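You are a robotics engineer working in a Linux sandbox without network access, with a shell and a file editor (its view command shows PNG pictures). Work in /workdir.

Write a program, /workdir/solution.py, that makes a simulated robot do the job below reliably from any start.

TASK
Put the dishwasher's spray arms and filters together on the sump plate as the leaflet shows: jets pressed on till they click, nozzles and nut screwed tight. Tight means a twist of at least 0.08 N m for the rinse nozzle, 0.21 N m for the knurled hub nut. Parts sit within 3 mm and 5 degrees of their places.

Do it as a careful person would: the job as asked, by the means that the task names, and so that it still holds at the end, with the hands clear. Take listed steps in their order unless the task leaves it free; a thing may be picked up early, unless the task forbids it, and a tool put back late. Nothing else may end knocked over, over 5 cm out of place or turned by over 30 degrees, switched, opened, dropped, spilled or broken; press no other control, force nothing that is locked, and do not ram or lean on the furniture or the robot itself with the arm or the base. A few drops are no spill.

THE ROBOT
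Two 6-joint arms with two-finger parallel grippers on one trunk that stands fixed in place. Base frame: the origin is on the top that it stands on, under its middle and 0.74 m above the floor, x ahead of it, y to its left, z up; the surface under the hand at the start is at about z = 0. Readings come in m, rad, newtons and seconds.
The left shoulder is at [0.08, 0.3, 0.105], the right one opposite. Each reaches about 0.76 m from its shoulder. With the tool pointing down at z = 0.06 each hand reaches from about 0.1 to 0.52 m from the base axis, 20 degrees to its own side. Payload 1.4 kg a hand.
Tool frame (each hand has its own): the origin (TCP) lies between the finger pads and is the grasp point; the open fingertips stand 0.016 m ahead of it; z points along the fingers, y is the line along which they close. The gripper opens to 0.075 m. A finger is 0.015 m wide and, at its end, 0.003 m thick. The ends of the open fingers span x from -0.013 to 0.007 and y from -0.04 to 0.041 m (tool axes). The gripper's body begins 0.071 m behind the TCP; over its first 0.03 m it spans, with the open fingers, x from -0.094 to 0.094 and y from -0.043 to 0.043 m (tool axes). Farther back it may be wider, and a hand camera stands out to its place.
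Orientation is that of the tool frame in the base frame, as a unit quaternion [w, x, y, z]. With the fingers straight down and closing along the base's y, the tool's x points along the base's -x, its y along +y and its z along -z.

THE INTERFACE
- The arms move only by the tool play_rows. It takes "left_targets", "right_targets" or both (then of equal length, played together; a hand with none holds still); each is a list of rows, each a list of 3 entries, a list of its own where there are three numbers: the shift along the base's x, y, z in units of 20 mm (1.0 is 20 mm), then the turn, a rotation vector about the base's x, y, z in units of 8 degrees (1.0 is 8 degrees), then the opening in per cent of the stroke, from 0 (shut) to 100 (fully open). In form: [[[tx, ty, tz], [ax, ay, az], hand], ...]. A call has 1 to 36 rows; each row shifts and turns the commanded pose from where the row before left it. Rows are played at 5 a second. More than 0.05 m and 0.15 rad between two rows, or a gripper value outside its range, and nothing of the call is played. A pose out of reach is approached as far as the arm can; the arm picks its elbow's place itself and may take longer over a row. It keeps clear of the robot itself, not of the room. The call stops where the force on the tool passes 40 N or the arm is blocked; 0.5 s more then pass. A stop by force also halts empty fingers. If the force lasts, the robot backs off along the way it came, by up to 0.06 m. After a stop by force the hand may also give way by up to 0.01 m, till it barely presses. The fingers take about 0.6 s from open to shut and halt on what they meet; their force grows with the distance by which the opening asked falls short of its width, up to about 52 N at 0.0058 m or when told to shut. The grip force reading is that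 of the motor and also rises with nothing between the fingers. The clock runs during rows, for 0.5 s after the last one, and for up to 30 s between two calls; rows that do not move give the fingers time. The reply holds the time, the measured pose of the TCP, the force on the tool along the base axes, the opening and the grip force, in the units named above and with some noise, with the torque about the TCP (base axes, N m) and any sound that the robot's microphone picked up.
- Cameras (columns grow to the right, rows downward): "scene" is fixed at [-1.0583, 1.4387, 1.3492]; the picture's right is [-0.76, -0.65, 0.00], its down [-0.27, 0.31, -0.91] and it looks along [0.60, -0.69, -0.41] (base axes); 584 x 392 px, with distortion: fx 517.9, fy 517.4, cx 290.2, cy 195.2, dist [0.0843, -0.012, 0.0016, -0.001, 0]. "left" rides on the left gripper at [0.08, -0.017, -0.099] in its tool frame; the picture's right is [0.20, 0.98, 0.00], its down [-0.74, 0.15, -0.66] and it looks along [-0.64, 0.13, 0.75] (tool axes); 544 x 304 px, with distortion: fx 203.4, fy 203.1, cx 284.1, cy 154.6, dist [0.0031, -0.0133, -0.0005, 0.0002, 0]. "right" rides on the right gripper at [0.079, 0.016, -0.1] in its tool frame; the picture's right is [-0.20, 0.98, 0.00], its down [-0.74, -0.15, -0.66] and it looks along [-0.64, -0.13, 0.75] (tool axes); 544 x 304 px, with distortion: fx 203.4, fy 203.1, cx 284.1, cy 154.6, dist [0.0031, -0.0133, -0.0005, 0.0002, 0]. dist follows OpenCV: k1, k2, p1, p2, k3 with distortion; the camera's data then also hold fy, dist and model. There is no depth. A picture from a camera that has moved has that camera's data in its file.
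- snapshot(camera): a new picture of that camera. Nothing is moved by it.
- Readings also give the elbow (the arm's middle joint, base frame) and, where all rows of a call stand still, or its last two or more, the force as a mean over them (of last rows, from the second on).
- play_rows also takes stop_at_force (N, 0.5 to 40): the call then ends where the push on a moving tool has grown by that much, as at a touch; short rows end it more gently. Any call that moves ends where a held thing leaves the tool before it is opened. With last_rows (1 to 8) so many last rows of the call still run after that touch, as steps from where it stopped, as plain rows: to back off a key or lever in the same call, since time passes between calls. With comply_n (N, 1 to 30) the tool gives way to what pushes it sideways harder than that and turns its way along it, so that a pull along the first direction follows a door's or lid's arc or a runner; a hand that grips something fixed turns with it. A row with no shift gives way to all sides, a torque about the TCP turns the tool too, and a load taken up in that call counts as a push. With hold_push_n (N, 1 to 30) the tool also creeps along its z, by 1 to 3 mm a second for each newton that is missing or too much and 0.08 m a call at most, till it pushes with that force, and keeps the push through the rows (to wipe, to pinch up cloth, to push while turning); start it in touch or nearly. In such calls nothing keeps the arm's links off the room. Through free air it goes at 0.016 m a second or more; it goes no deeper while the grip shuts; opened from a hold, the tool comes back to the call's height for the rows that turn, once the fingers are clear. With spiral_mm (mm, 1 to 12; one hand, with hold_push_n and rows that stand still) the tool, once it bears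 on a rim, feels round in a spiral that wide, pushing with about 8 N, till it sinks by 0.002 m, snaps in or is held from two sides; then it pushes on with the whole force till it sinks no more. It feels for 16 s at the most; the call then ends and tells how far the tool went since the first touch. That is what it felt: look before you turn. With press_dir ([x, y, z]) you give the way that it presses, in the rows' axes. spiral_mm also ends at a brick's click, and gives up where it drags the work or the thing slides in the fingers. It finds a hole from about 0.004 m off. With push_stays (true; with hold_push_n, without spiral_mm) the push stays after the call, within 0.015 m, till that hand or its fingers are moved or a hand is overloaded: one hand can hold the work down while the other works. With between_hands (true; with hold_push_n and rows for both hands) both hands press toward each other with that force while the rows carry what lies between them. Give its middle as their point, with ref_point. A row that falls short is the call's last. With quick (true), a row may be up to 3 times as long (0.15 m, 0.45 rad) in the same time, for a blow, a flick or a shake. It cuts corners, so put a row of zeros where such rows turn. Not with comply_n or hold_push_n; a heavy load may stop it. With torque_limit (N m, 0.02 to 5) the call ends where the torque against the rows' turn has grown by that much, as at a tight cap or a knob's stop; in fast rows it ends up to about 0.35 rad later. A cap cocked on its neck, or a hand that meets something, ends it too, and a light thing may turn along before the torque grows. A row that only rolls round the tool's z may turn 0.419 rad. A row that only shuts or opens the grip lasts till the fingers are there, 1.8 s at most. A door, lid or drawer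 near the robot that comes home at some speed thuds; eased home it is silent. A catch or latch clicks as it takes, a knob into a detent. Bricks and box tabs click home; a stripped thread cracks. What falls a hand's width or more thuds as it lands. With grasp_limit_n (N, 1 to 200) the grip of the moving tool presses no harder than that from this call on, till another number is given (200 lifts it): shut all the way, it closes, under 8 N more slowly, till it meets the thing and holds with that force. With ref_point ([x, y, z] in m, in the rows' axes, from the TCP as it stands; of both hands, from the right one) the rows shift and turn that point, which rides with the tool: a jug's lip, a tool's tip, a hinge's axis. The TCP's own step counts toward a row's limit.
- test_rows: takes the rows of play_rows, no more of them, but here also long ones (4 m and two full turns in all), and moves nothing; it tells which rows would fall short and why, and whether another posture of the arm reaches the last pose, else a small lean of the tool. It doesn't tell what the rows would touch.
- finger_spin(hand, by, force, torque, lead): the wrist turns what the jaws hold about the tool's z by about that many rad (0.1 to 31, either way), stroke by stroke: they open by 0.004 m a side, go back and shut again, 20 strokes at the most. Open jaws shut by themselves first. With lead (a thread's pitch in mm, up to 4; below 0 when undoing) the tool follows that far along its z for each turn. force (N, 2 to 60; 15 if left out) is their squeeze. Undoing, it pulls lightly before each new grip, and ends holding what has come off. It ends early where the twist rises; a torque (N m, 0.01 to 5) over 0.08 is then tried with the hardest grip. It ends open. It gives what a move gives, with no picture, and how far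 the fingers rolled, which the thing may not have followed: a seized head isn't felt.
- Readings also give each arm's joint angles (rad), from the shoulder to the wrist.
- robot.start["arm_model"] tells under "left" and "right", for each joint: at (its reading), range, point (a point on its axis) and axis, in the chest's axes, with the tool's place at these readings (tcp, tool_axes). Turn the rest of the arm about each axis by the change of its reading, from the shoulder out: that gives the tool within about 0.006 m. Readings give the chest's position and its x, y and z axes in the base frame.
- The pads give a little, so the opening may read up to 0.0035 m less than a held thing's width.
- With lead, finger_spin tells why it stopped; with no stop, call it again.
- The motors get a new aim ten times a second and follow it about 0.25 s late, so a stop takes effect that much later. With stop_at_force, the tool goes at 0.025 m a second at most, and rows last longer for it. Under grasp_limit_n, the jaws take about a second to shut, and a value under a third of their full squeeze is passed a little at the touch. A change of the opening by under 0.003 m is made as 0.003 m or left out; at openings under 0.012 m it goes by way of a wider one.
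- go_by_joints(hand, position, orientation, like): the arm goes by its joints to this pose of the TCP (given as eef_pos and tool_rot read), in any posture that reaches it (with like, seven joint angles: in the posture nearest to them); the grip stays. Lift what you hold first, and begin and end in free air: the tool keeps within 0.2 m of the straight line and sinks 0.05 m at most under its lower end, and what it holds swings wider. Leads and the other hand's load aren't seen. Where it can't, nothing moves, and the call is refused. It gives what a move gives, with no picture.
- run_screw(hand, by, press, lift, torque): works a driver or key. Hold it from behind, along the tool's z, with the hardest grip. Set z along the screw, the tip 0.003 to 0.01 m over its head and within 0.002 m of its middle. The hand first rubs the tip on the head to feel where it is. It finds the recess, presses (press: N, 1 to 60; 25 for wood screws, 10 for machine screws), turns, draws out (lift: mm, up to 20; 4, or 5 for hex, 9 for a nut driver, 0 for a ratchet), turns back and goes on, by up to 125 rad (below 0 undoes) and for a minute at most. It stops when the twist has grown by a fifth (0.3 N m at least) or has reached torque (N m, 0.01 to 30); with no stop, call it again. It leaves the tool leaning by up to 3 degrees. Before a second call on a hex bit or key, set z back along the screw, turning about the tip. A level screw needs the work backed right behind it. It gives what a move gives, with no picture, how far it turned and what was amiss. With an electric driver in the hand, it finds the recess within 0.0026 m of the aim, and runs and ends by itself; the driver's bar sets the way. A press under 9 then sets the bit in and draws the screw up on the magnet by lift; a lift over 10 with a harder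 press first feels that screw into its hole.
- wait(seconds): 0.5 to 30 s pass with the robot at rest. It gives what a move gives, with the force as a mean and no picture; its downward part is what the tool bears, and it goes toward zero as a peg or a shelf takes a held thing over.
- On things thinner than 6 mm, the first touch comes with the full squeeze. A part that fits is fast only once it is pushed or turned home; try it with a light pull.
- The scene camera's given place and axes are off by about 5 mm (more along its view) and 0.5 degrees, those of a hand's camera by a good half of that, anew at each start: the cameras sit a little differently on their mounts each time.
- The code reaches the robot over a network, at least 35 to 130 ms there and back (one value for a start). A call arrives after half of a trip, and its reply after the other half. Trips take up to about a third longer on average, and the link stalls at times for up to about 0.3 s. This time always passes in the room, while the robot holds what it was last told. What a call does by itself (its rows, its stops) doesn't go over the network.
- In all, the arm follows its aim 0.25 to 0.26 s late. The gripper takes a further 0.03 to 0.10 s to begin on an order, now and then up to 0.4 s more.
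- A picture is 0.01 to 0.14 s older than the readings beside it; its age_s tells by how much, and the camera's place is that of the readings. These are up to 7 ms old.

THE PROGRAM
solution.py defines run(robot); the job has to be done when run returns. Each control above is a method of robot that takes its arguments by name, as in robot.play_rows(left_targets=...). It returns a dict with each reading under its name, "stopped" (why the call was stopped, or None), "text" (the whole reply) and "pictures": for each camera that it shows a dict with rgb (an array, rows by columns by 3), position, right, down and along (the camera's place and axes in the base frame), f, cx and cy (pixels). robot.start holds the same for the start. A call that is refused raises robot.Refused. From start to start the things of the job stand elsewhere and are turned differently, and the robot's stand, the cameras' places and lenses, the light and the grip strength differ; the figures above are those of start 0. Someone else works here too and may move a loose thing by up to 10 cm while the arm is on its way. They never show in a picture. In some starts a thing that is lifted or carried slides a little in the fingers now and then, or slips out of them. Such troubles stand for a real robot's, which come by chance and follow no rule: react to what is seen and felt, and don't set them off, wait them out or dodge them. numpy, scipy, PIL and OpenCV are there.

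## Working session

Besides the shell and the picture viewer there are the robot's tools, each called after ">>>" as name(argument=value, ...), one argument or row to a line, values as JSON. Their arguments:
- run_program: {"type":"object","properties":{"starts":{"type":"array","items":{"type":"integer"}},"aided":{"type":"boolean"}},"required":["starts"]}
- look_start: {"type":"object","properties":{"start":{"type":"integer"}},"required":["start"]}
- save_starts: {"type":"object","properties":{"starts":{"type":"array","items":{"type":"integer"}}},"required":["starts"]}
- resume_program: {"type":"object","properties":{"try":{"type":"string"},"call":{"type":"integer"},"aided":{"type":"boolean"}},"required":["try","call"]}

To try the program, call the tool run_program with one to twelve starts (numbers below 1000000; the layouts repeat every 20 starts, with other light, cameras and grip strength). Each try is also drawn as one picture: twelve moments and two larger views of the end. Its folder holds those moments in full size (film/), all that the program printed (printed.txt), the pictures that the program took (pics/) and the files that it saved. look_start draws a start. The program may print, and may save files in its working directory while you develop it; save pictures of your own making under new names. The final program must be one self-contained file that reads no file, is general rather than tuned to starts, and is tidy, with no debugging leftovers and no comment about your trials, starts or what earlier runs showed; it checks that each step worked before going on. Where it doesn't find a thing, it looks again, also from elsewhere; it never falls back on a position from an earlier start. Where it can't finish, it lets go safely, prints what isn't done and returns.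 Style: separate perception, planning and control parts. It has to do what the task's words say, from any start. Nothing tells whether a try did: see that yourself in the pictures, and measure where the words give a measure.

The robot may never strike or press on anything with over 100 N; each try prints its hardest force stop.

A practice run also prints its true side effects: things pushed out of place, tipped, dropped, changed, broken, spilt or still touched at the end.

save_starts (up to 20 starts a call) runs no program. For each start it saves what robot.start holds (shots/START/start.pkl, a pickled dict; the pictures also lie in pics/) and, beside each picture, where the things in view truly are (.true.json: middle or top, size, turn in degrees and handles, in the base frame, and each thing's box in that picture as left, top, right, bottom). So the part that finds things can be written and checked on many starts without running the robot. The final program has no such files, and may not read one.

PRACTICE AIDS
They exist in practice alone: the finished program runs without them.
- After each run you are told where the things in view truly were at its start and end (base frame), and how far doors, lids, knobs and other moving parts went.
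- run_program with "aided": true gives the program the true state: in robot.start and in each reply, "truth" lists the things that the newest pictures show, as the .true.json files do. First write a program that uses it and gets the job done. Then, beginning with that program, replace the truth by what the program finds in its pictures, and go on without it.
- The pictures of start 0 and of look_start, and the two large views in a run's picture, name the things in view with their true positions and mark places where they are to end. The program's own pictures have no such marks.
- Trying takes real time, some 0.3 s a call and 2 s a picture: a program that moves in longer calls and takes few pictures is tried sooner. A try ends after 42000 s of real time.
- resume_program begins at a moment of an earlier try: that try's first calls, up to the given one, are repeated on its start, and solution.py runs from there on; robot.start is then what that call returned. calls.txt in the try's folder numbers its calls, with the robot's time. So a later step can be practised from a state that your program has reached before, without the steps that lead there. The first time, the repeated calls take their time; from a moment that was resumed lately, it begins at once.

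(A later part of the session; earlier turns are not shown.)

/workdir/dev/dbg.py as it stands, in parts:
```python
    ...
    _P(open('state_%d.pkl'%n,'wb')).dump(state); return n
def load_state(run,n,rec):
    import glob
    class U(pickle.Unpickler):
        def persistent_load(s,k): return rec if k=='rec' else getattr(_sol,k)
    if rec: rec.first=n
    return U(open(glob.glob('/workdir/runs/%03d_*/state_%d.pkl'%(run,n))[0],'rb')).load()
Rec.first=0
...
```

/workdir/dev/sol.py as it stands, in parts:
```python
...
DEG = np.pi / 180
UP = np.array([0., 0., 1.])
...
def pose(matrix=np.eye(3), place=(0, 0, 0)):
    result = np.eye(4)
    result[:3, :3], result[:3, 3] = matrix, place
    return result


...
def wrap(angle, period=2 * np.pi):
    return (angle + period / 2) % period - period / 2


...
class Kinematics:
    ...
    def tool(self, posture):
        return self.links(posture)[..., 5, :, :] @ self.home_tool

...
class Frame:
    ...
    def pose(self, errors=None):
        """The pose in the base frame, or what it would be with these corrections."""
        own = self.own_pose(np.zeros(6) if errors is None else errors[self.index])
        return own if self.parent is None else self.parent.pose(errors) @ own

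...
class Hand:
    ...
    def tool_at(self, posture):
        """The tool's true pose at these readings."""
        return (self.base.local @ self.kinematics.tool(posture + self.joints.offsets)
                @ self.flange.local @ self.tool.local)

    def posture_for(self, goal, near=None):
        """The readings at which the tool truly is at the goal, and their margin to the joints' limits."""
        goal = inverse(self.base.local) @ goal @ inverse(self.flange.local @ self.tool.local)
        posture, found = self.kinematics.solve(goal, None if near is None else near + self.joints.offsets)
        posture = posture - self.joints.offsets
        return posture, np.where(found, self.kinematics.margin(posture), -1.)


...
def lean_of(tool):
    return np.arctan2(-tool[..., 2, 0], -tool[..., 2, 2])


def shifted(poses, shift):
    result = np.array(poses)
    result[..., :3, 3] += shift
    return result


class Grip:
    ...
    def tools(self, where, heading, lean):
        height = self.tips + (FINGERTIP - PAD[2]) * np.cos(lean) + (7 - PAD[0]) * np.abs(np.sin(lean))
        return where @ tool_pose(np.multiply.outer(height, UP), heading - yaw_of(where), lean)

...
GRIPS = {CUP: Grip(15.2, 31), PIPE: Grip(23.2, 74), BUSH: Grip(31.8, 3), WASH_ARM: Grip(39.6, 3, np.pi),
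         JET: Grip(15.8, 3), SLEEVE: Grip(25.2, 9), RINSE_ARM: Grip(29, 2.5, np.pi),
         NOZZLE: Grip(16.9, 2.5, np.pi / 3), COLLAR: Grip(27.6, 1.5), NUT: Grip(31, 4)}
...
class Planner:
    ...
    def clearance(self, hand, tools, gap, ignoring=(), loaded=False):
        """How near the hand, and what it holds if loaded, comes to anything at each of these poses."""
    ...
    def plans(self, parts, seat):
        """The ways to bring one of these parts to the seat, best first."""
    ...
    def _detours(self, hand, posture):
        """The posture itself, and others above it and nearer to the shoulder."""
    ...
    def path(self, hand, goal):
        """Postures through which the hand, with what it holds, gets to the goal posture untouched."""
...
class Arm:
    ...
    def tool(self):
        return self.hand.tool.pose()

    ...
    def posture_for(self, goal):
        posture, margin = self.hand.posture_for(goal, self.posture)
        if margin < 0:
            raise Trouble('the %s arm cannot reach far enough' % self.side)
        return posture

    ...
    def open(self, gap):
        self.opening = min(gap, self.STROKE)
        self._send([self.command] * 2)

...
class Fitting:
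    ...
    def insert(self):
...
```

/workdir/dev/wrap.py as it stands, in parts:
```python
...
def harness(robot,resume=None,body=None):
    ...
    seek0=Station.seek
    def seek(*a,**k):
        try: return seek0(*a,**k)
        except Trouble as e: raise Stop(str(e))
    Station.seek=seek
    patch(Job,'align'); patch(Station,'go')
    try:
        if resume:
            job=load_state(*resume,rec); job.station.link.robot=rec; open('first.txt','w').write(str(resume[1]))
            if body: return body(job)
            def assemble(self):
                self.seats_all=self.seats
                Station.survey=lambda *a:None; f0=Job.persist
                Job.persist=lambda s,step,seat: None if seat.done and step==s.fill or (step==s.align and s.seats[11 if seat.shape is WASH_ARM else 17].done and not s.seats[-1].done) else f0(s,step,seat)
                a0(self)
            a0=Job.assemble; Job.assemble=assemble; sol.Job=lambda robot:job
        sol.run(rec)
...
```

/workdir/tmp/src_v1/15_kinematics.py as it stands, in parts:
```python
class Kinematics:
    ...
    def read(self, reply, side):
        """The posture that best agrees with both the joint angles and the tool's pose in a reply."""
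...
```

```bash
cd /workdir && python3 - <<'E'
s=open('dev/dbg.py').read()
s=s.replace("def load_state(run,n,rec):","def load_state(run,n,rec,start='*'):").replace("glob.glob('/workdir/runs/%03d_*/state_%d.pkl'%(run,n))[0]","glob.glob('/workdir/runs/%03d_start%s/state_%d.pkl'%(run,start,n))[0]")
open('dev/dbg.py','w').write(s)
s=open('dev/wrap.py').read()
s=s.replace("job=load_state(*resume,rec);","job=load_state(*resume[:2],rec,*resume[2:]);")
open('dev/wrap.py','w').write(s)
E
for s in 3 10; do tail -22 runs/022_start$s/trace.txt | cut -c1-150 | grep -v "seen rise\|lowered" | head -14; echo; done; grep -A7 "STEP 13" runs/022_start6/trace.txt | cut -c1-120 | head -14; cat src/15_kinematics.py
```

```text
[654 934s]   TROUBLE in follow : the right arm cannot reach far enough
[657 938s] STEP 13 rinse nozzle cpu 138
[658 944s]  plan left cost 4.1 lean 30 take 12 fit -48 from [381.  14. 120.]
[667 957s]  took ['0.43/1.00', '0.45/1.00', 'grip'] gap 18.0 fit 0.38 in hand [ 4.88 -0.06 16.03]
[699 1021s]  tight 0.25 after 1133 -60/0.08/26 -59/0.03/31 -59/0.02/30 23/0.07/15 
[703 1025s]  placed [  0.14   0.08   0.25   0.2    0.36 -37.95] fit 0.45/1.00 on 0.47/0.43 support [ 0.16 -0.22 33.73]  (true [332. -10.] z[106. 128.]
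[703 1025s] STEP 14 rinse nozzle cpu 142
[704 1031s]  plan right cost 4.7 lean 10 take 0 fit 48 from [ 243. -403.    4.]
[705 1032s]   TROUBLE in go : there is no free way for the right hand
[708 1035s] STEP 14 rinse nozzle cpu 143
[708 1035s]  plan right cost 4.7 lean 10 take 0 fit 48 from [ 243. -403.    4.]
[709 1037s]   TROUBLE in go : there is no free way for the right hand
[712 1040s] STEP 14 rinse nozzle cpu 144
[712 1040s]  plan right cost 4.7 lean 10 take 0 fit 48 from [ 243. -403.    4.]

[293 474s]  aim [0. 0.] at [ 0.41  0.6  12.4   0.51 -0.11] fit 0.50/0.60 on 0.60/0.69 (true [ 287. -266.] z[ 93. 110.] yaw -138.0 tilt 1) (true [ 285.
[301 483s]   robot: ['heard: snap']
[306 489s]  pressed 18 (true [ 288. -266.] z[80. 98.] yaw -138.0 tilt 1)
[310 492s]  placed [ 0.03  0.09  0.48 -0.22  0.18 44.79] fit 0.53/1.00 on 0.60/0.68 support [ -0.05  -0.19 -86.74] (true [ 288. -265.] z[82. 99.] yaw 
[310 492s] STEP 8 wash jet cpu 87
[311 496s]  plan left cost 4.5 lean 15 take -2 fit -73 from [247. 233.   4.]
[312 498s]   TROUBLE in go : there is no free way for the left hand
[315 501s] STEP 8 wash jet cpu 88
[315 501s]  plan left cost 4.5 lean 15 take -2 fit -73 from [247. 233.   4.]
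[316 503s]   TROUBLE in go : there is no free way for the left hand
[319 506s] STEP 8 wash jet cpu 89
[319 506s]  plan left cost 4.5 lean 15 take -2 fit -73 from [247. 233.   4.]
[320 508s]   TROUBLE in go : there is no free way for the left hand
[323 511s] STEP 8 wash jet cpu 89

[498 739s] STEP 13 rinse nozzle cpu 113
[498 739s]  plan right cost 8.5 lean 35 take -46 fit 48 from [ 241. -358.    4.]
[509 754s]  took ['0.32/1.00', '0.29/1.00', 'grip'] gap 16.0 fit 0.49 in hand [ 7.31  0.01 17.07]
[510 756s]   TROUBLE in go : there is no free way for the right hand
[516 765s] STEP 13 rinse nozzle cpu 115
[516 765s]  plan right cost 8.5 lean 35 take -48 fit 48 from [ 240. -357.    4.]
[526 776s]  took ['0.49/1.00', '0.51/1.00', 'grip'] gap 16.0 fit 0.41 in hand [ 5.92  0.05 17.83]
[527 778s]   TROUBLE in go : there is no free way for the right hand
[533 787s] STEP 13 rinse nozzle cpu 117
[533 787s]  plan right cost 8.5 lean 35 take -1 fit 48 from [ 296. -298.    4.]
[541 798s]  took ['0.55/1.00', '0.50/1.00', 'grip'] gap 16.0 fit 0.45 in hand [ 7.31  0.02 15.74]
[555 816s]  aim [0. 0.] at [-0.09 -0.17 10.41  0.02  0.18] fit 0.50/0.66 on -0.04/0.78  (true [336.  24.] z[112. 136.] y
[557 818s]   seen rise 3.4 fit 0.50/0.66 on 0.54/0.72
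[557 818s]  lowered True [-0.99 -0.94  3.68] 


class Kinematics:
    """One arm's six joints. Every method takes one posture or pose, or an array of them."""

    def __init__(self, start, side):
        model, chest = start['arm_model'][side], np.array(start['chest position'])
        self.joints = [i for i, axis in enumerate(model['axis']) if any(axis)]
        self.home, self.limits, points, axes = (np.array(model[key])[self.joints]
                                                for key in ('at', 'range', 'point', 'axis'))
        self.points, self.axes = 1000 * (points + chest), axes / length(axes)[:, None]
        self.base = self.points[0]
        self.home_tool = pose(Rotation.from_matrix(np.transpose(model['tool_axes'])).as_matrix(),
                              1000 * (model['tcp'] + chest))
        self.screws = np.zeros((6, 4, 4))
        self.screws[:, :3, :3] = np.cross(np.eye(3), self.axes[:, None])
        self.screws[:, :3, 3] = np.cross(self.points, self.axes)

    def links(self, posture):
        """How each link has moved from its home place."""
        turn = (np.asarray(posture) - self.home)[..., None, None]
        moves = np.eye(4) + np.sin(turn) * self.screws + (1 - np.cos(turn)) * (self.screws @ self.screws)
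        for i in range(1, 6):
            moves[..., i, :, :] = moves[..., i - 1, :, :] @ moves[..., i, :, :]
        return moves

    def tool(self, posture):
        return self.links(posture)[..., 5, :, :] @ self.home_tool

    def jacobian(self, posture, point):
        """The shift of a point on the tool, and the tool's turn, for each joint's turn."""
        links = self.links(posture)
        axes = (links[..., :3, :3] @ self.axes[..., None])[..., 0]
        points = (links[..., :3, :3] @ self.points[..., None])[..., 0] + links[..., :3, 3]
        shifts = np.cross(axes, np.asarray(point)[..., None, :] - points)
        return np.swapaxes(np.concatenate([shifts, axes], -1), -1, -2)

    def solve(self, goal, posture=None):
        """The posture that brings the tool to the goal, and whether there is one."""
        if posture is None:
            outward = goal[..., :2, 3] - self.base[:2]
            heading = np.arctan2(outward[..., 1], outward[..., 0])
            posture = np.broadcast_to(self.home, (*heading.shape, 6)).copy()
            posture[..., 0] = self.axes[0, 2] * heading
            posture[..., 5] = self.axes[0, 2] * wrap(heading - np.arctan2(-goal[..., 0, 1], goal[..., 1, 1]))
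        for _ in range(25):
            tool = self.tool(posture)
            turn = rotation_vector((goal[..., :3, :3] @ np.swapaxes(tool[..., :3, :3], -1, -2)).reshape(-1, 3, 3))
            miss = np.concatenate([(goal - tool)[..., :3, 3] / 200, turn.reshape(*tool.shape[:-2], 3)], -1)
            if np.abs(miss).max() < 1e-5:
                break
            jacobian = self.jacobian(posture, tool[..., :3, 3]) / np.array([200, 200, 200, 1, 1, 1])[:, None]
            transposed = np.swapaxes(jacobian, -1, -2)
            step = np.linalg.solve(transposed @ jacobian + 1e-4 * np.eye(6), transposed @ miss[..., None])[..., 0]
            posture = posture + step / np.maximum(1, length(step) / .5)[..., None]
        return posture, np.abs(miss).max(-1) < 1e-3

    def margin(self, posture):
        return np.minimum(posture - self.limits[:, 0], self.limits[:, 1] - posture).min(-1)

    def read(self, reply, side):
        """The posture that best agrees with both the joint angles and the tool's pose in a reply."""
        posture = np.array(reply[side + '_joint angles'])[self.joints]
        tool = self.tool(posture)
        turn = Rotation.from_quat(np.roll(reply[side + '_tool_rot'], -1)).as_matrix() @ tool[:3, :3].T
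        noise = np.array([.2, .2, .2, 8e-4, 8e-4, 8e-4])
        miss = np.r_[1000 * np.array(reply[side + '_eef_pos']) - tool[:3, 3], rotation_vector(turn)] / noise
        rows = self.jacobian(posture, tool[:3, 3]) / noise[:, None]
        return posture + np.linalg.solve(rows.T @ rows + np.eye(6) / 6e-4 ** 2, rows.T @ miss)
```

```bash
cd /workdir && cat > tmp/p1.py <<'E'
import sys; sys.path.insert(0,'/workdir/dev')
from dbg import *
for run,s,n,k in ((22,3,708,14),(22,10,315,8)):
    job=load_state(run,n,None,s); seat=job.seats[k]; P=job.planner
    seated=[o.part for o in job.seats]; plan=P.plans([p for p in job.parts if p.shape is seat.shape and p not in seated],seat)[0]
    hand=job.scene.hands[plan.side]; g=GRIPS[seat.shape]
    goal=shifted(g.tools(plan.part.pose(),plan.taking,plan.lean),30*UP); q,m=hand.posture_for(goal)
    print(s,'limits',hand.kinematics.limits.T/DEG,'\nstart',hand.joints.posture/DEG,hand.tool.place,'goal',q/DEG,goal[:3,3])
    print('room',P.clearance(hand,hand.tool_at(np.array([hand.joints.posture,q])),g.opening,loaded=True))
    A,B=P._detours(hand,hand.joints.posture),P._detours(hand,q)
    for nm,D in (('A',A),('B',B)):
        for a in D: print(nm,hand.tool_at(a)[:3,3],'lean %.0f'%(lean_of(hand.tool_at(a))/DEG),P.clearance(hand,hand.tool_at(np.linspace(D[0],a,7)),g.opening,loaded=True))
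    print(P.clearance(hand,hand.tool_at(np.linspace(A[-1],B[-1],12)),g.opening,loaded=True))
E
python3 tmp/p1.py
```

```text
3 limits [[-148.  -88.    2.  -88.    2. -118.]
 [ 173.  118.  175.   88.  178.  118.]] 
start [-49.31 -23.09 106.11  78.1   91.12   0.2 ] [ 179.29 -448.08  190.97] goal [-26.28 -11.   129.63  52.94  86.92 -26.17] [ 242.55 -403.24   51.58]
room [25.18 11.18]
A [ 179.29 -448.08  190.97] lean 19 [25.18 25.18 25.18 25.18 25.18 25.18 25.18]
A [ 179.35 -448.03  210.97] lean 19 [25.18 25.07 26.05 60.   60.   60.   60.  ]
A [ 178.64 -447.21  235.67] lean 27 [25.18 25.19 60.   60.   60.   60.   60.  ]
A [ 177.97 -446.43  270.21] lean 35 [25.18 60.   60.   60.   60.   60.   60.  ]
A [ 177.35 -445.71  309.62] lean 43 [25.18 60.   60.   60.   60.   60.   60.  ]
A [ 176.79 -445.05  358.9 ] lean 51 [25.18 60.   60.   60.   60.   60.   60.  ]
A [ 154.56 -417.37  230.67] lean 27 [25.18 25.3  60.   60.   60.   60.   60.  ]
A [ 153.26 -415.87  279.62] lean 43 [25.18 60.   60.   60.   60.   60.   60.  ]
A [ 140.17 -399.72  338.06] lean 59 [25.18 60.   60.   60.   60.   60.   60.  ]
B [ 242.55 -403.24   51.58] lean 10 [11.18 11.18 11.18 11.18 11.18 11.18 11.18]
B [ 242.55 -403.24   71.58] lean 10 [11.18 12.63 12.66 10.99 12.64 12.6  10.91]
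B [ 242.55 -403.24   96.58] lean 10 [11.18 12.85 13.   13.05 11.83 14.03 16.98]
B [ 242.55 -403.24  131.58] lean 10 [11.18 13.41 13.9  17.36 23.22 25.14 25.24]
B [ 242.55 -403.24  171.58] lean 10 [11.18 13.38 19.16 25.07 25.5  25.14 25.65]
B [ 241.44 -403.24  221.44] lean 18 [11.18 16.39 25.16 25.32 28.58 29.52 60.  ]
B [ 205.96 -382.61   91.58] lean 10 [11.18  8.44  3.88 -2.33 -4.97 -4.72 -3.71]
B [ 205.96 -382.61  141.58] lean 10 [11.18 10.28  6.73  8.66 12.81 23.48 25.47]
B [ 185.46 -372.31  201.15] lean 26 [11.18  8.76 10.83 16.11 25.69 25.04 60.  ]
[60. 60. 60. 60. 60. 60. 60. 60. 60. 60. 60. 60.]
10 limits [[-148.  -88.    2.  -88.    2. -118.]
 [ 173.  118.  175.   88.  178.  118.]] 
start [-49.67 -24.18 106.62  76.6   90.68   1.7 ] [179.33 448.43 195.68] goal [ 19.24 -19.08 136.17  48.09  93.65  18.22] [246.22 232.96  52.62]
room [25.03  6.37]
A [179.33 448.43 195.68] lean 20 [25.03 25.03 25.03 25.03 25.03 25.03 25.03]
A [179.32 448.44 215.68] lean 20 [25.03 25.37 60.   60.   60.   60.   60.  ]
A [179.32 448.44 240.68] lean 20 [25.03 60.   60.   60.   60.   60.   60.  ]
A [178.63 447.62 275.35] lean 28 [25.03 60.   60.   60.   60.   60.   60.  ]
A [177.36 446.11 314.27] lean 44 [25.03 60.   60.   60.   60.   60.   60.  ]
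A [176.82 445.46 363.53] lean 52 [25.03 60.   60.   60.   60.   60.   60.  ]
A [154.57 417.63 235.35] lean 28 [25.03 60.   60.   60.   60.   60.   60.  ]
A [153.92 416.85 284.88] lean 36 [25.03 60.   60.   60.   60.   60.   60.  ]
A [140.73 400.48 343.53] lean 52 [25.03 60.   60.   60.   60.   60.   60.  ]
B [246.22 232.96  52.62] lean 15 [6.37 6.37 6.37 6.37 6.37 6.37 6.37]
B [246.22 232.97  72.62] lean 15 [6.37 6.4  6.42 6.42 6.41 6.39 5.96]
B [246.22 232.97  97.62] lean 15 [6.37 6.55 6.65 6.68 6.47 6.53 6.64]
B [246.22 232.97 132.62] lean 15 [ 6.37  6.9   7.23  7.33 13.13 21.45 25.45]
B [246.22 232.97 172.62] lean 15 [ 6.37  7.53  8.22 19.04 25.2  25.04 25.19]
B [246.22 232.97 222.62] lean 15 [ 6.37  8.75 19.1  25.05 25.65 26.14 60.  ]
B [208.8  246.36  92.62] lean 15 [  6.37   1.33  -4.01  -9.43 -10.84 -12.22 -12.57]
B [208.8  246.36 142.62] lean 15 [ 6.37  3.34 -0.87  1.94  5.98 17.62 25.43]
B [188.99 253.1  202.39] lean 23 [ 6.37  4.44  5.29 14.49 25.16 25.67 60.  ]
[60. 60. 60. 60. 60. 60. 60. 60. 60. 60. 60. 60.]
```

```bash
cd /workdir && for s in 6 7 8; do sed -n '/STEP 18/,$p' runs/022_start$s/trace.txt | cut -c1-700 | grep -v "feel\|END"; done; grep -h "plan\|tight" runs/022_start[678]/trace.txt | grep -B1 tight | grep -v "^--" | cut -c1-260 | head -30 | grep -v "after [2-9][0-9][0-9][0-9]"
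```

```text
[1002 1681s] STEP 18 knurled hub nut cpu 170
[1002 1681s]  plan right cost 7.1 lean 30 take -10 fit 57 from [ 355. -360.    4.]
[1010 1693s]  took ['0.50/1.00', '0.39/1.00', 'grip'] gap 30.4 fit 0.46 in hand [ 7.14  0.02 18.25]
[1017 1706s]  aim [0. 0.] at [-0.04 -0.02 12.76  0.12  0.07] fit 0.34/0.76 on 0.26/0.12 (true [335.  25.] z[140. 157.] yaw 38.0 tilt 1) (true [335.  23.] z[  0. 139.] yaw -91.0 tilt 0)
[1019 1713s]  lowered True [-0.45 -0.32  8.66] (true [335.  23.] z[137. 153.] yaw 43.0 tilt 0)
[1427 2287s]  tight 0.57 after 2174 -61/0.06/ -59/0.03/ -59/0.01/ -59/0.00/ -59/0.05/ -59/0.06/ -59/0.05/ -59/0.02/ -59/-0.01/ -61/0.02/ -61/0.07/ -59/0.02/ -61/0.04/ -59/0.05/ -59/0.06/ -61/0.06/ -61/0.05/ -59/0.23/ 49/0.03/ (true [335.  23.] z[129. 145.] yaw 32.0 tilt 0)
[1431 2291s]  placed [ -0.03   0.19   0.86  -0.21   0.46 133.28] fit 0.48/1.00 on 0.24/0.12 support [ 0.01  0.13 -2.68] (true [335.  23.] z[129. 145.] yaw 32.0 tilt 0) 
[1443 2321s] inspected [np.float64(0.1), np.float64(1.3)] 0.39 0.35 0.46 -0.03 0.46 0.63 0.65 0.54 0.44 0.14 0.29 0.46 0.44 0.35 0.33 0.28 0.55 0.46 0.52
[987 1599s] STEP 18 knurled hub nut cpu 163
[987 1599s]  plan right cost 4.6 lean 15 take -20 fit 43 from [ 354. -404.    4.]
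[990 1606s]   TROUBLE in _check_part : the knurled hub nut is not where it was
[1002 1628s] identify 4 views: nut(311,-376)
[1002 1628s] STEP 18 knurled hub nut cpu 166
[1002 1628s]  plan right cost 4.6 lean 15 take -20 fit 43 from [ 311. -377.    4.]
[1010 1639s]  took ['0.48/1.00', '0.49/1.00', 'grip'] gap 30.0 fit 0.43 in hand [ 2.28  0.01 19.83]
[1018 1652s]  aim [0. 0.] at [-0.01 -0.18 12.36 -0.08 -0.07] fit 0.44/0.70 on 0.61/0.11 (true [326. -29.] z[140. 156.] yaw 35.0 tilt 0) (true [327. -30.] z[  0. 139.] yaw -91.0 tilt 0)
[1020 1658s]  lowered True [ 0.19 -0.16  8.81] (true [327. -30.] z[137. 153.] yaw 31.0 tilt 0)
[1536 2305s]  tight 0.46 after 2172 -59/0.04/ -59/0.08/ -59/0.04/ -61/0.10/ -61/0.03/ -59/0.04/ -59/0.04/ -59/0.07/ -61/0.07/ -61/0.03/ -59/0.03/ -59/0.03/ -59/0.03/ -61/0.07/ -61/0.10/ -59/0.01/ -59/0.05/ -59/0.31/ 54/-0.13/ (true [327. -30.] z[129. 145.] yaw 22.0 tilt 0)
[1540 2308s]  placed [  0.34   0.13   0.71  -0.22  -0.31 118.94] fit 0.54/1.00 on 0.60/0.13 support [ 0.08  0.01 -1.9 ] (true [327. -30.] z[129. 145.] yaw 22.0 tilt 0) 
[1552 2337s] inspected [np.float64(-0.8), np.float64(1.4)] 0.43 0.41 0.50 0.34 0.60 0.52 0.57 0.47 0.41 0.46 0.38 0.57 0.41 0.36 0.23 0.43 0.28 0.47 0.52
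[924 1526s] STEP 18 knurled hub nut cpu 160
[924 1526s]  plan right cost 6.8 lean 30 take -8 fit 45 from [ 355. -353.    4.]
[933 1538s]  took ['0.49/1.00', '0.54/1.00', 'grip'] gap 30.6 fit 0.47 in hand [ 6.49  0.04 18.66]
[943 1553s]  aim [0. 0.] at [-0.01 -0.87 10.97  0.02  0.28] fit 0.31/0.75 on 0.40/0.12 (true [333.  45.] z[136. 156.] yaw 34.0 tilt 5) (true [333.  46.] z[  0. 139.] yaw -88.0 tilt 0)
[945 1559s]  lowered True [-0.53 -0.35  9.92] (true [333.  45.] z[136. 156.] yaw 34.0 tilt 5)
[1053 1835s]  tight 0.45 after 2207 -59/0.05/ -59/0.01/ -58/0.05/ -59/0.11/ -58/0.07/ -59/0.03/ -59/0.08/ -58/0.03/ -58/0.05/ -59/0.07/ -59/0.06/ -58/0.07/ -58/0.00/ -59/0.07/ -59/0.09/ -58/0.05/ -59/-0.03/ -59/-0.02/ 0/0.00/ (true [333.  45.] z[129. 145.] yaw -13.0 tilt 0)
[1057 1839s]  placed [ -0.02   0.06   0.45  -0.17  -0.51 119.  ] fit 0.41/1.00 on 0.54/0.09 support [-0.06 -0.02 -0.72] (true [333.  45.] z[129. 145.] yaw -13.0 tilt 0) 
[1069 1867s] inspected [np.float64(-0.3), np.float64(0.3)] 0.10 0.37 0.41 0.13 0.48 0.29 0.29 0.27 0.60 0.58 0.60 0.51 0.42 0.29 0.37 0.30 0.49 0.36 0.50
[533 787s]  plan right cost 8.5 lean 35 take -1 fit 48 from [ 296. -298.    4.]
[628 973s]  tight 0.26 after 1119 -60/-0.02/31 -59/0.00/31 -59/0.11/22 -59/0.06/30 -60/0.00/28 -59/0.05/30 -59/0.05/28 -59/0.02/27 -59/0.18/23 44/0.03/19 
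[632 977s]  plan right cost 5.1 lean 15 take -50 fit 47 from [ 241. -358.    4.]
[725 1159s]  tight 0.24 after 1123 -60/0.03/29 -60/0.04/27 -60/0.01/31 -59/0.00/30 -59/0.03/30 -59/0.03/30 -59/0.02/29 -59/0.03/30 -58/0.15/19 40/0.05/12 
[730 1169s]  plan left cost 10.9 lean 40 take -60 fit -29 from [ 241. -298.    4.]
[826 1358s]  tight 0.28 after 1100 -59/0.10/30 -60/0.00/31 -59/0.06/28 -59/0.06/31 -59/0.08/31 -60/0.05/30 -60/0.04/29 -60/0.03/33 -61/0.19/29 52/0.02/24 
[858 1423s]  plan right cost 4.9 lean 15 take -1 fit 48 from [ 297. -360.    4.]
[945 1597s]  tight 0.25 after 1102 -60/0.05/31 -60/0.00/31 -60/0.03/30 -60/0.06/28 -60/0.02/28 -60/0.06/31 -60/0.03/31 -60/0.03/30 -58/0.15/25 53/0.03/26 
[1002 1681s]  plan right cost 7.1 lean 30 take -10 fit 57 from [ 355. -360.    4.]
[511 757s]  plan right cost 4.3 lean 5 take -59 fit 34 from [ 240. -402.    4.]
[627 970s]  tight 0.24 after 1161 -59/0.03/26 -59/0.04/27 -59/0.05/26 -59/0.06/25 -59/0.00/25 -59/0.04/27 -59/0.02/26 -59/0.00/27 -58/0.15/23 42/0.03/16 
[631 973s]  plan right cost 6.1 lean 20 take -9 fit 45 from [ 295. -342.    4.]
[731 1154s]  tight 0.23 after 1142 -60/0.00/28 -59/0.06/26 -60/0.06/30 -60/0.06/25 -60/0.01/29 -60/0.06/29 -60/0.02/26 -60/0.02/27 -61/0.12/19 39/0.03/14 
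[735 1158s]  plan right cost 4.2 lean 5 take -10 fit 44 from [ 295. -402.    4.]
[829 1337s]  tight 0.31 after 1085 -60/0.07/30 -60/0.04/30 -60/0.05/29 -60/0.04/29 -60/0.04/29 -60/0.02/32 -59/0.05/33 -59/0.06/33 -60/0.21/32 58/-0.01/30 
[833 1341s]  plan right cost 9.1 lean 35 take -61 fit 48 from [ 241. -342.    4.]
[947 1549s]  tight 0.42 after 1096 -59/0.04/33 -61/0.06/31 -59/0.05/29 -59/0.03/29 -59/0.01/35 -59/0.04/33 -59/0.06/33 -59/0.09/29 -61/0.16/27 47/0.10/23 
[1002 1628s]  plan right cost 4.6 lean 15 take -20 fit 43 from [ 311. -377.    4.]
[563 840s]  plan left cost 3.4 lean 20 take 25 fit -35 from [385.  70. 120.]
[603 918s]  tight 0.24 after 1149 -59/0.07/32 -59/0.05/34 -59/0.08/25 32/0.05/14 (true [381.  78.] z[121. 139.] yaw 17.0 tilt 3)
[608 927s]  plan right cost 5.1 lean 15 take -1 fit 48 from [ 296. -350.    4.]
[709 1114s]  tight 0.30 after 1110 -60/0.06/32 -59/0.02/33 -59/0.05/32 -59/0.03/32 -60/0.04/35 -59/0.02/35 -59/0.04/33 -59/0.03/33 -58/0.10/22 44/0.03/17 (true [285.  12.] z[120. 139.] yaw 22.0 tilt 4)
[714 1125s]  plan left cost 10.6 lean 40 take -61 fit -25 from [ 242. -291.    4.]
[813 1316s]  tight 0.23 after 1104 -59/0.07/33 -60/0.07/32 -59/0.06/34 -60/0.03/33 -60/0.05/30 -60/0.02/35 -60/0.04/33 -60/0.05/32 -59/0.17/30 54/0.01/29 (true [420. 107.] z[119. 137.] yaw 6.0 tilt 2)
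[818 1326s]  plan right cost 4.6 lean 10 take -65 fit 50 from [ 241. -350.    4.]
[896 1490s]  tight 0.31 after 1096 -60/0.06/35 -60/0.03/37 -60/0.10/37 -60/0.05/37 -59/0.03/37 -59/0.06/36 -59/0.06/35 -59/0.05/34 -60/0.22/30 50/0.02/27 (true [246. -16.] z[119. 137.] yaw 80.0 tilt 1)
[924 1526s]  plan right cost 6.8 lean 30 take -8 fit 45 from [ 355. -353.    4.]
```

```bash
cd /workdir && cat src/30_picture.py && sed -n 1,24p src/10_geometry.py && sed -n 84,100p src/10_geometry.py && cat build.py
```

```text
# ======================================================================== perception: one picture

class Picture:
    """A hand camera's picture: its lens, its edges and its colours."""

    DIRECTIONS = 12
    BLURS = (1., 2.2, 5.)

    def __init__(self, data):
        self.rgb = data['rgb']
        self.size = np.array(self.rgb.shape[1::-1])
        self.focus, self.centre = np.float32([data['f'], data['fy']]), np.float32([data['cx'], data['cy']])
        self.distortion = [float(term) for term in data['dist']]
        axes = np.array([data['right'], data['down'], data['along']]).T
        self.read_pose = pose(Rotation.from_matrix(axes).as_matrix(), 1000 * np.array(data['position']))
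        self.smooth = cv2.GaussianBlur(self.rgb.astype(np.float32), (0, 0), .5)
        self.ridge, self.angle = self._thin_edges()
        self.maps = {}

    def project(self, points):
        """The pixels of points in the camera's frame."""
        depth = np.maximum(points[..., 2], 1.)
        x, y = points[..., 0] / depth, points[..., 1] / depth
        k1, k2, p1, p2, k3 = self.distortion
        r = np.minimum(x * x + y * y, 3.)
        gain = 1 + r * (k1 + r * (k2 + r * k3)) + 2 * p1 * y + 2 * p2 * x
        return np.stack([x * gain + p2 * r, y * gain + p1 * r], -1) * self.focus + self.centre

    def contains(self, pixels, border=4):
        return np.all((pixels > border) & (pixels < self.size - 1 - border), axis=-1)

    def _indices(self, pixels):
        columns, rows = np.moveaxis((pixels + .5).astype(np.int32), -1, 0)
        return rows.clip(0, self.size[1] - 1), columns.clip(0, self.size[0] - 1)

    def _thin_edges(self):
        """The strength, from 0 to 1, of the edge at each pixel, and the direction of its normal."""
        image = cv2.GaussianBlur(np.sqrt(self.rgb + np.float32(8)), (0, 0), .8)
        dx, dy = cv2.Sobel(image, -1, 1, 0), cv2.Sobel(image, -1, 0, 1)
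        xx, yy, xy = (dx * dx).sum(2), (dy * dy).sum(2), (dx * dy).sum(2)
        strength, angle = np.sqrt(np.hypot(xx - yy, 2 * xy)), np.arctan2(2 * xy, xx - yy) / 2
        rows, columns = np.indices(strength.shape, np.float32)
        beside = [cv2.remap(strength, columns + k * np.cos(angle), rows + k * np.sin(angle), cv2.INTER_LINEAR)
                  for k in (1, -1)]
        grain = np.percentile(strength, 30)
        return (strength >= np.maximum(*beside)) * ((strength - 2.5 * grain) / (2 + 2 * grain)).clip(0, 1), angle

    def _support_maps(self, blur):
        """For each direction, how near to an edge with that normal each pixel is, in per cent."""
        for k in range(self.DIRECTIONS):
            edges = (self.ridge * np.cos(self.angle - k * np.pi / self.DIRECTIONS) ** 12).astype(np.float32)
            near = np.minimum(2.5 * blur ** 1.15 * cv2.GaussianBlur(edges, (0, 0), blur), 1)
            yield np.rint(100 * (near - 2 * cv2.blur(edges, (31, 31)))).astype(np.int8)

    def support(self, pixels, normals, level):
        """How well, from about 0 to 1, the picture has edges at these pixels; a higher level is more lenient."""
        if level not in self.maps:
            self.maps[level] = np.array(list(self._support_maps(self.BLURS[level])))
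        direction = np.rint(np.arctan2(normals[..., 1], normals[..., 0]) * self.DIRECTIONS / np.pi).astype(int)
        return self.maps[level][(direction % self.DIRECTIONS, *self._indices(pixels))] * self.contains(pixels, 1) / 100

    def _colours(self):
        """For each colour, where the picture shows it, once the camera's colour cast is taken out."""
        image = cv2.GaussianBlur(self.smooth, (0, 0), .9) + 4
        pixels = image[::3, ::3].reshape(-1, 3)
        pixels, gains = pixels[(pixels.min(1) > 70) & (pixels.max(1) < 255)], np.ones(3)
        for limit in (.3, .2, .14):
            pale = pixels[np.ptp(pixels * gains, axis=1) < limit * pixels.max(1)]
            gains = pale.mean() / pale.mean(0) if len(pale) > 100 else gains
        red, green, blue = np.moveaxis(image * gains, 2, 0)
        high, low = np.max([red, green, blue], 0), np.min([red, green, blue], 0)
        around = cv2.medianBlur(high.clip(0, 255).astype(np.uint8), 71)
        grey = high - low < .22 * high + 6
        return dict(golden=(blue < .55 * green) & (green < red), blue=(blue > 1.5 * red) & (blue > 1.15 * green),
                    green=(green > 1.25 * red) & (green > 1.1 * blue), grey=grey, white=grey & (high > .75 * around),
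                    dark=(high - low < .3 * high + 8) & (high < .75 * around))

    def has_colour(self, pixels, colour):
        if colour not in self.maps:
            self.maps.update(self._colours())
        return self.maps[colour][self._indices(pixels)]

    def nearest_edges(self, pixels, normals, reach):
        """The offset along each normal of the best edge within reach, to a fraction of a pixel, and its strength."""
        offsets = np.arange(-np.ceil(2 * reach) - 2, np.ceil(2 * reach) + 3) / 2
        along, colours = normals[:, ::-1] * [1, -1], 0
        for shift in (-.8, 0, .8):
            grid = (pixels + shift * along)[:, None] + offsets[:, None] * normals[:, None]
            colours += cv2.remap(self.smooth, grid.astype(np.float32), None, cv2.INTER_CUBIC,
                                 borderMode=cv2.BORDER_REPLICATE) / 3
        slope = np.sqrt(((colours[:, 2:] - colours[:, :-2]) ** 2).mean(2))
        before, peak, after = slope[:, :-2], slope[:, 1:-1], slope[:, 2:]
        places = offsets[2:-2] + .25 * (before - after) / np.minimum(before - 2 * peak + after, -1e-6)
        peak = peak * ((peak >= before) & (peak > after))
        best = np.arange(len(pixels)), np.argmax(peak * np.exp(-.5 * (places / (.6 * reach)) ** 2), axis=1)
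        return places[best] * (peak[best] > 0), peak[best]
"""Assembles a dishwasher's spray arms and filters on the sump plate.

Perception  fits the outlines of the known parts to the hand cameras' pictures and so keeps one
            estimate of where every part, and each hand, truly is.
Planning    chooses hands, grasps and paths that can be reached and touch nothing.
Control     moves the soft arms precisely in spite of their friction.
The job     follows the leaflet's steps and checks each one before it goes on.

Lengths are in millimetres and angles in radians, except at the robot's own interface.
"""
from itertools import islice

import cv2
import numpy as np
from scipy.optimize import linear_sum_assignment
from scipy.spatial import ConvexHull
from scipy.spatial.transform import Rotation

DEG = np.pi / 180
UP = np.array([0., 0., 1.])


class Trouble(Exception):
    """A step did not go as it should."""
    return result


def yaw_of(t):
    return np.arctan2(t[1, 0], t[0, 0])


def tilt_of(t):
    return np.arccos(np.clip(t[2, 2], -1, 1))


def wrap(angle, period=2 * np.pi):
    return (angle + period / 2) % period - period / 2


def length(vector):
    return np.linalg.norm(vector, axis=-1)
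import glob,sys
src=''.join(open(f).read() for f in sorted(glob.glob('/workdir/src/[0-9]*.py')))
open('/workdir/dev/sol.py','w').write(src)
if 'final' in sys.argv: open('/workdir/solution.py','w').write(src)
```

```bash
cd /workdir && python3 tmp/show.py 22 2 1.25 all 57r 60r 63r 66r && cp tmp/g.png tmp/g1.png && python3 tmp/show.py 21 0 2.5 all 825r && python3 -c "
import cv2,numpy as np
a=cv2.imread('tmp/g1.png');b=cv2.imread('tmp/g.png');print(a.shape,b.shape);cv2.imwrite('tmp/g.png',np.vstack([a,b[100:600,:a.shape[1]]]))"
```

```text
(760, 1360, 3) (760, 1360, 3)
```

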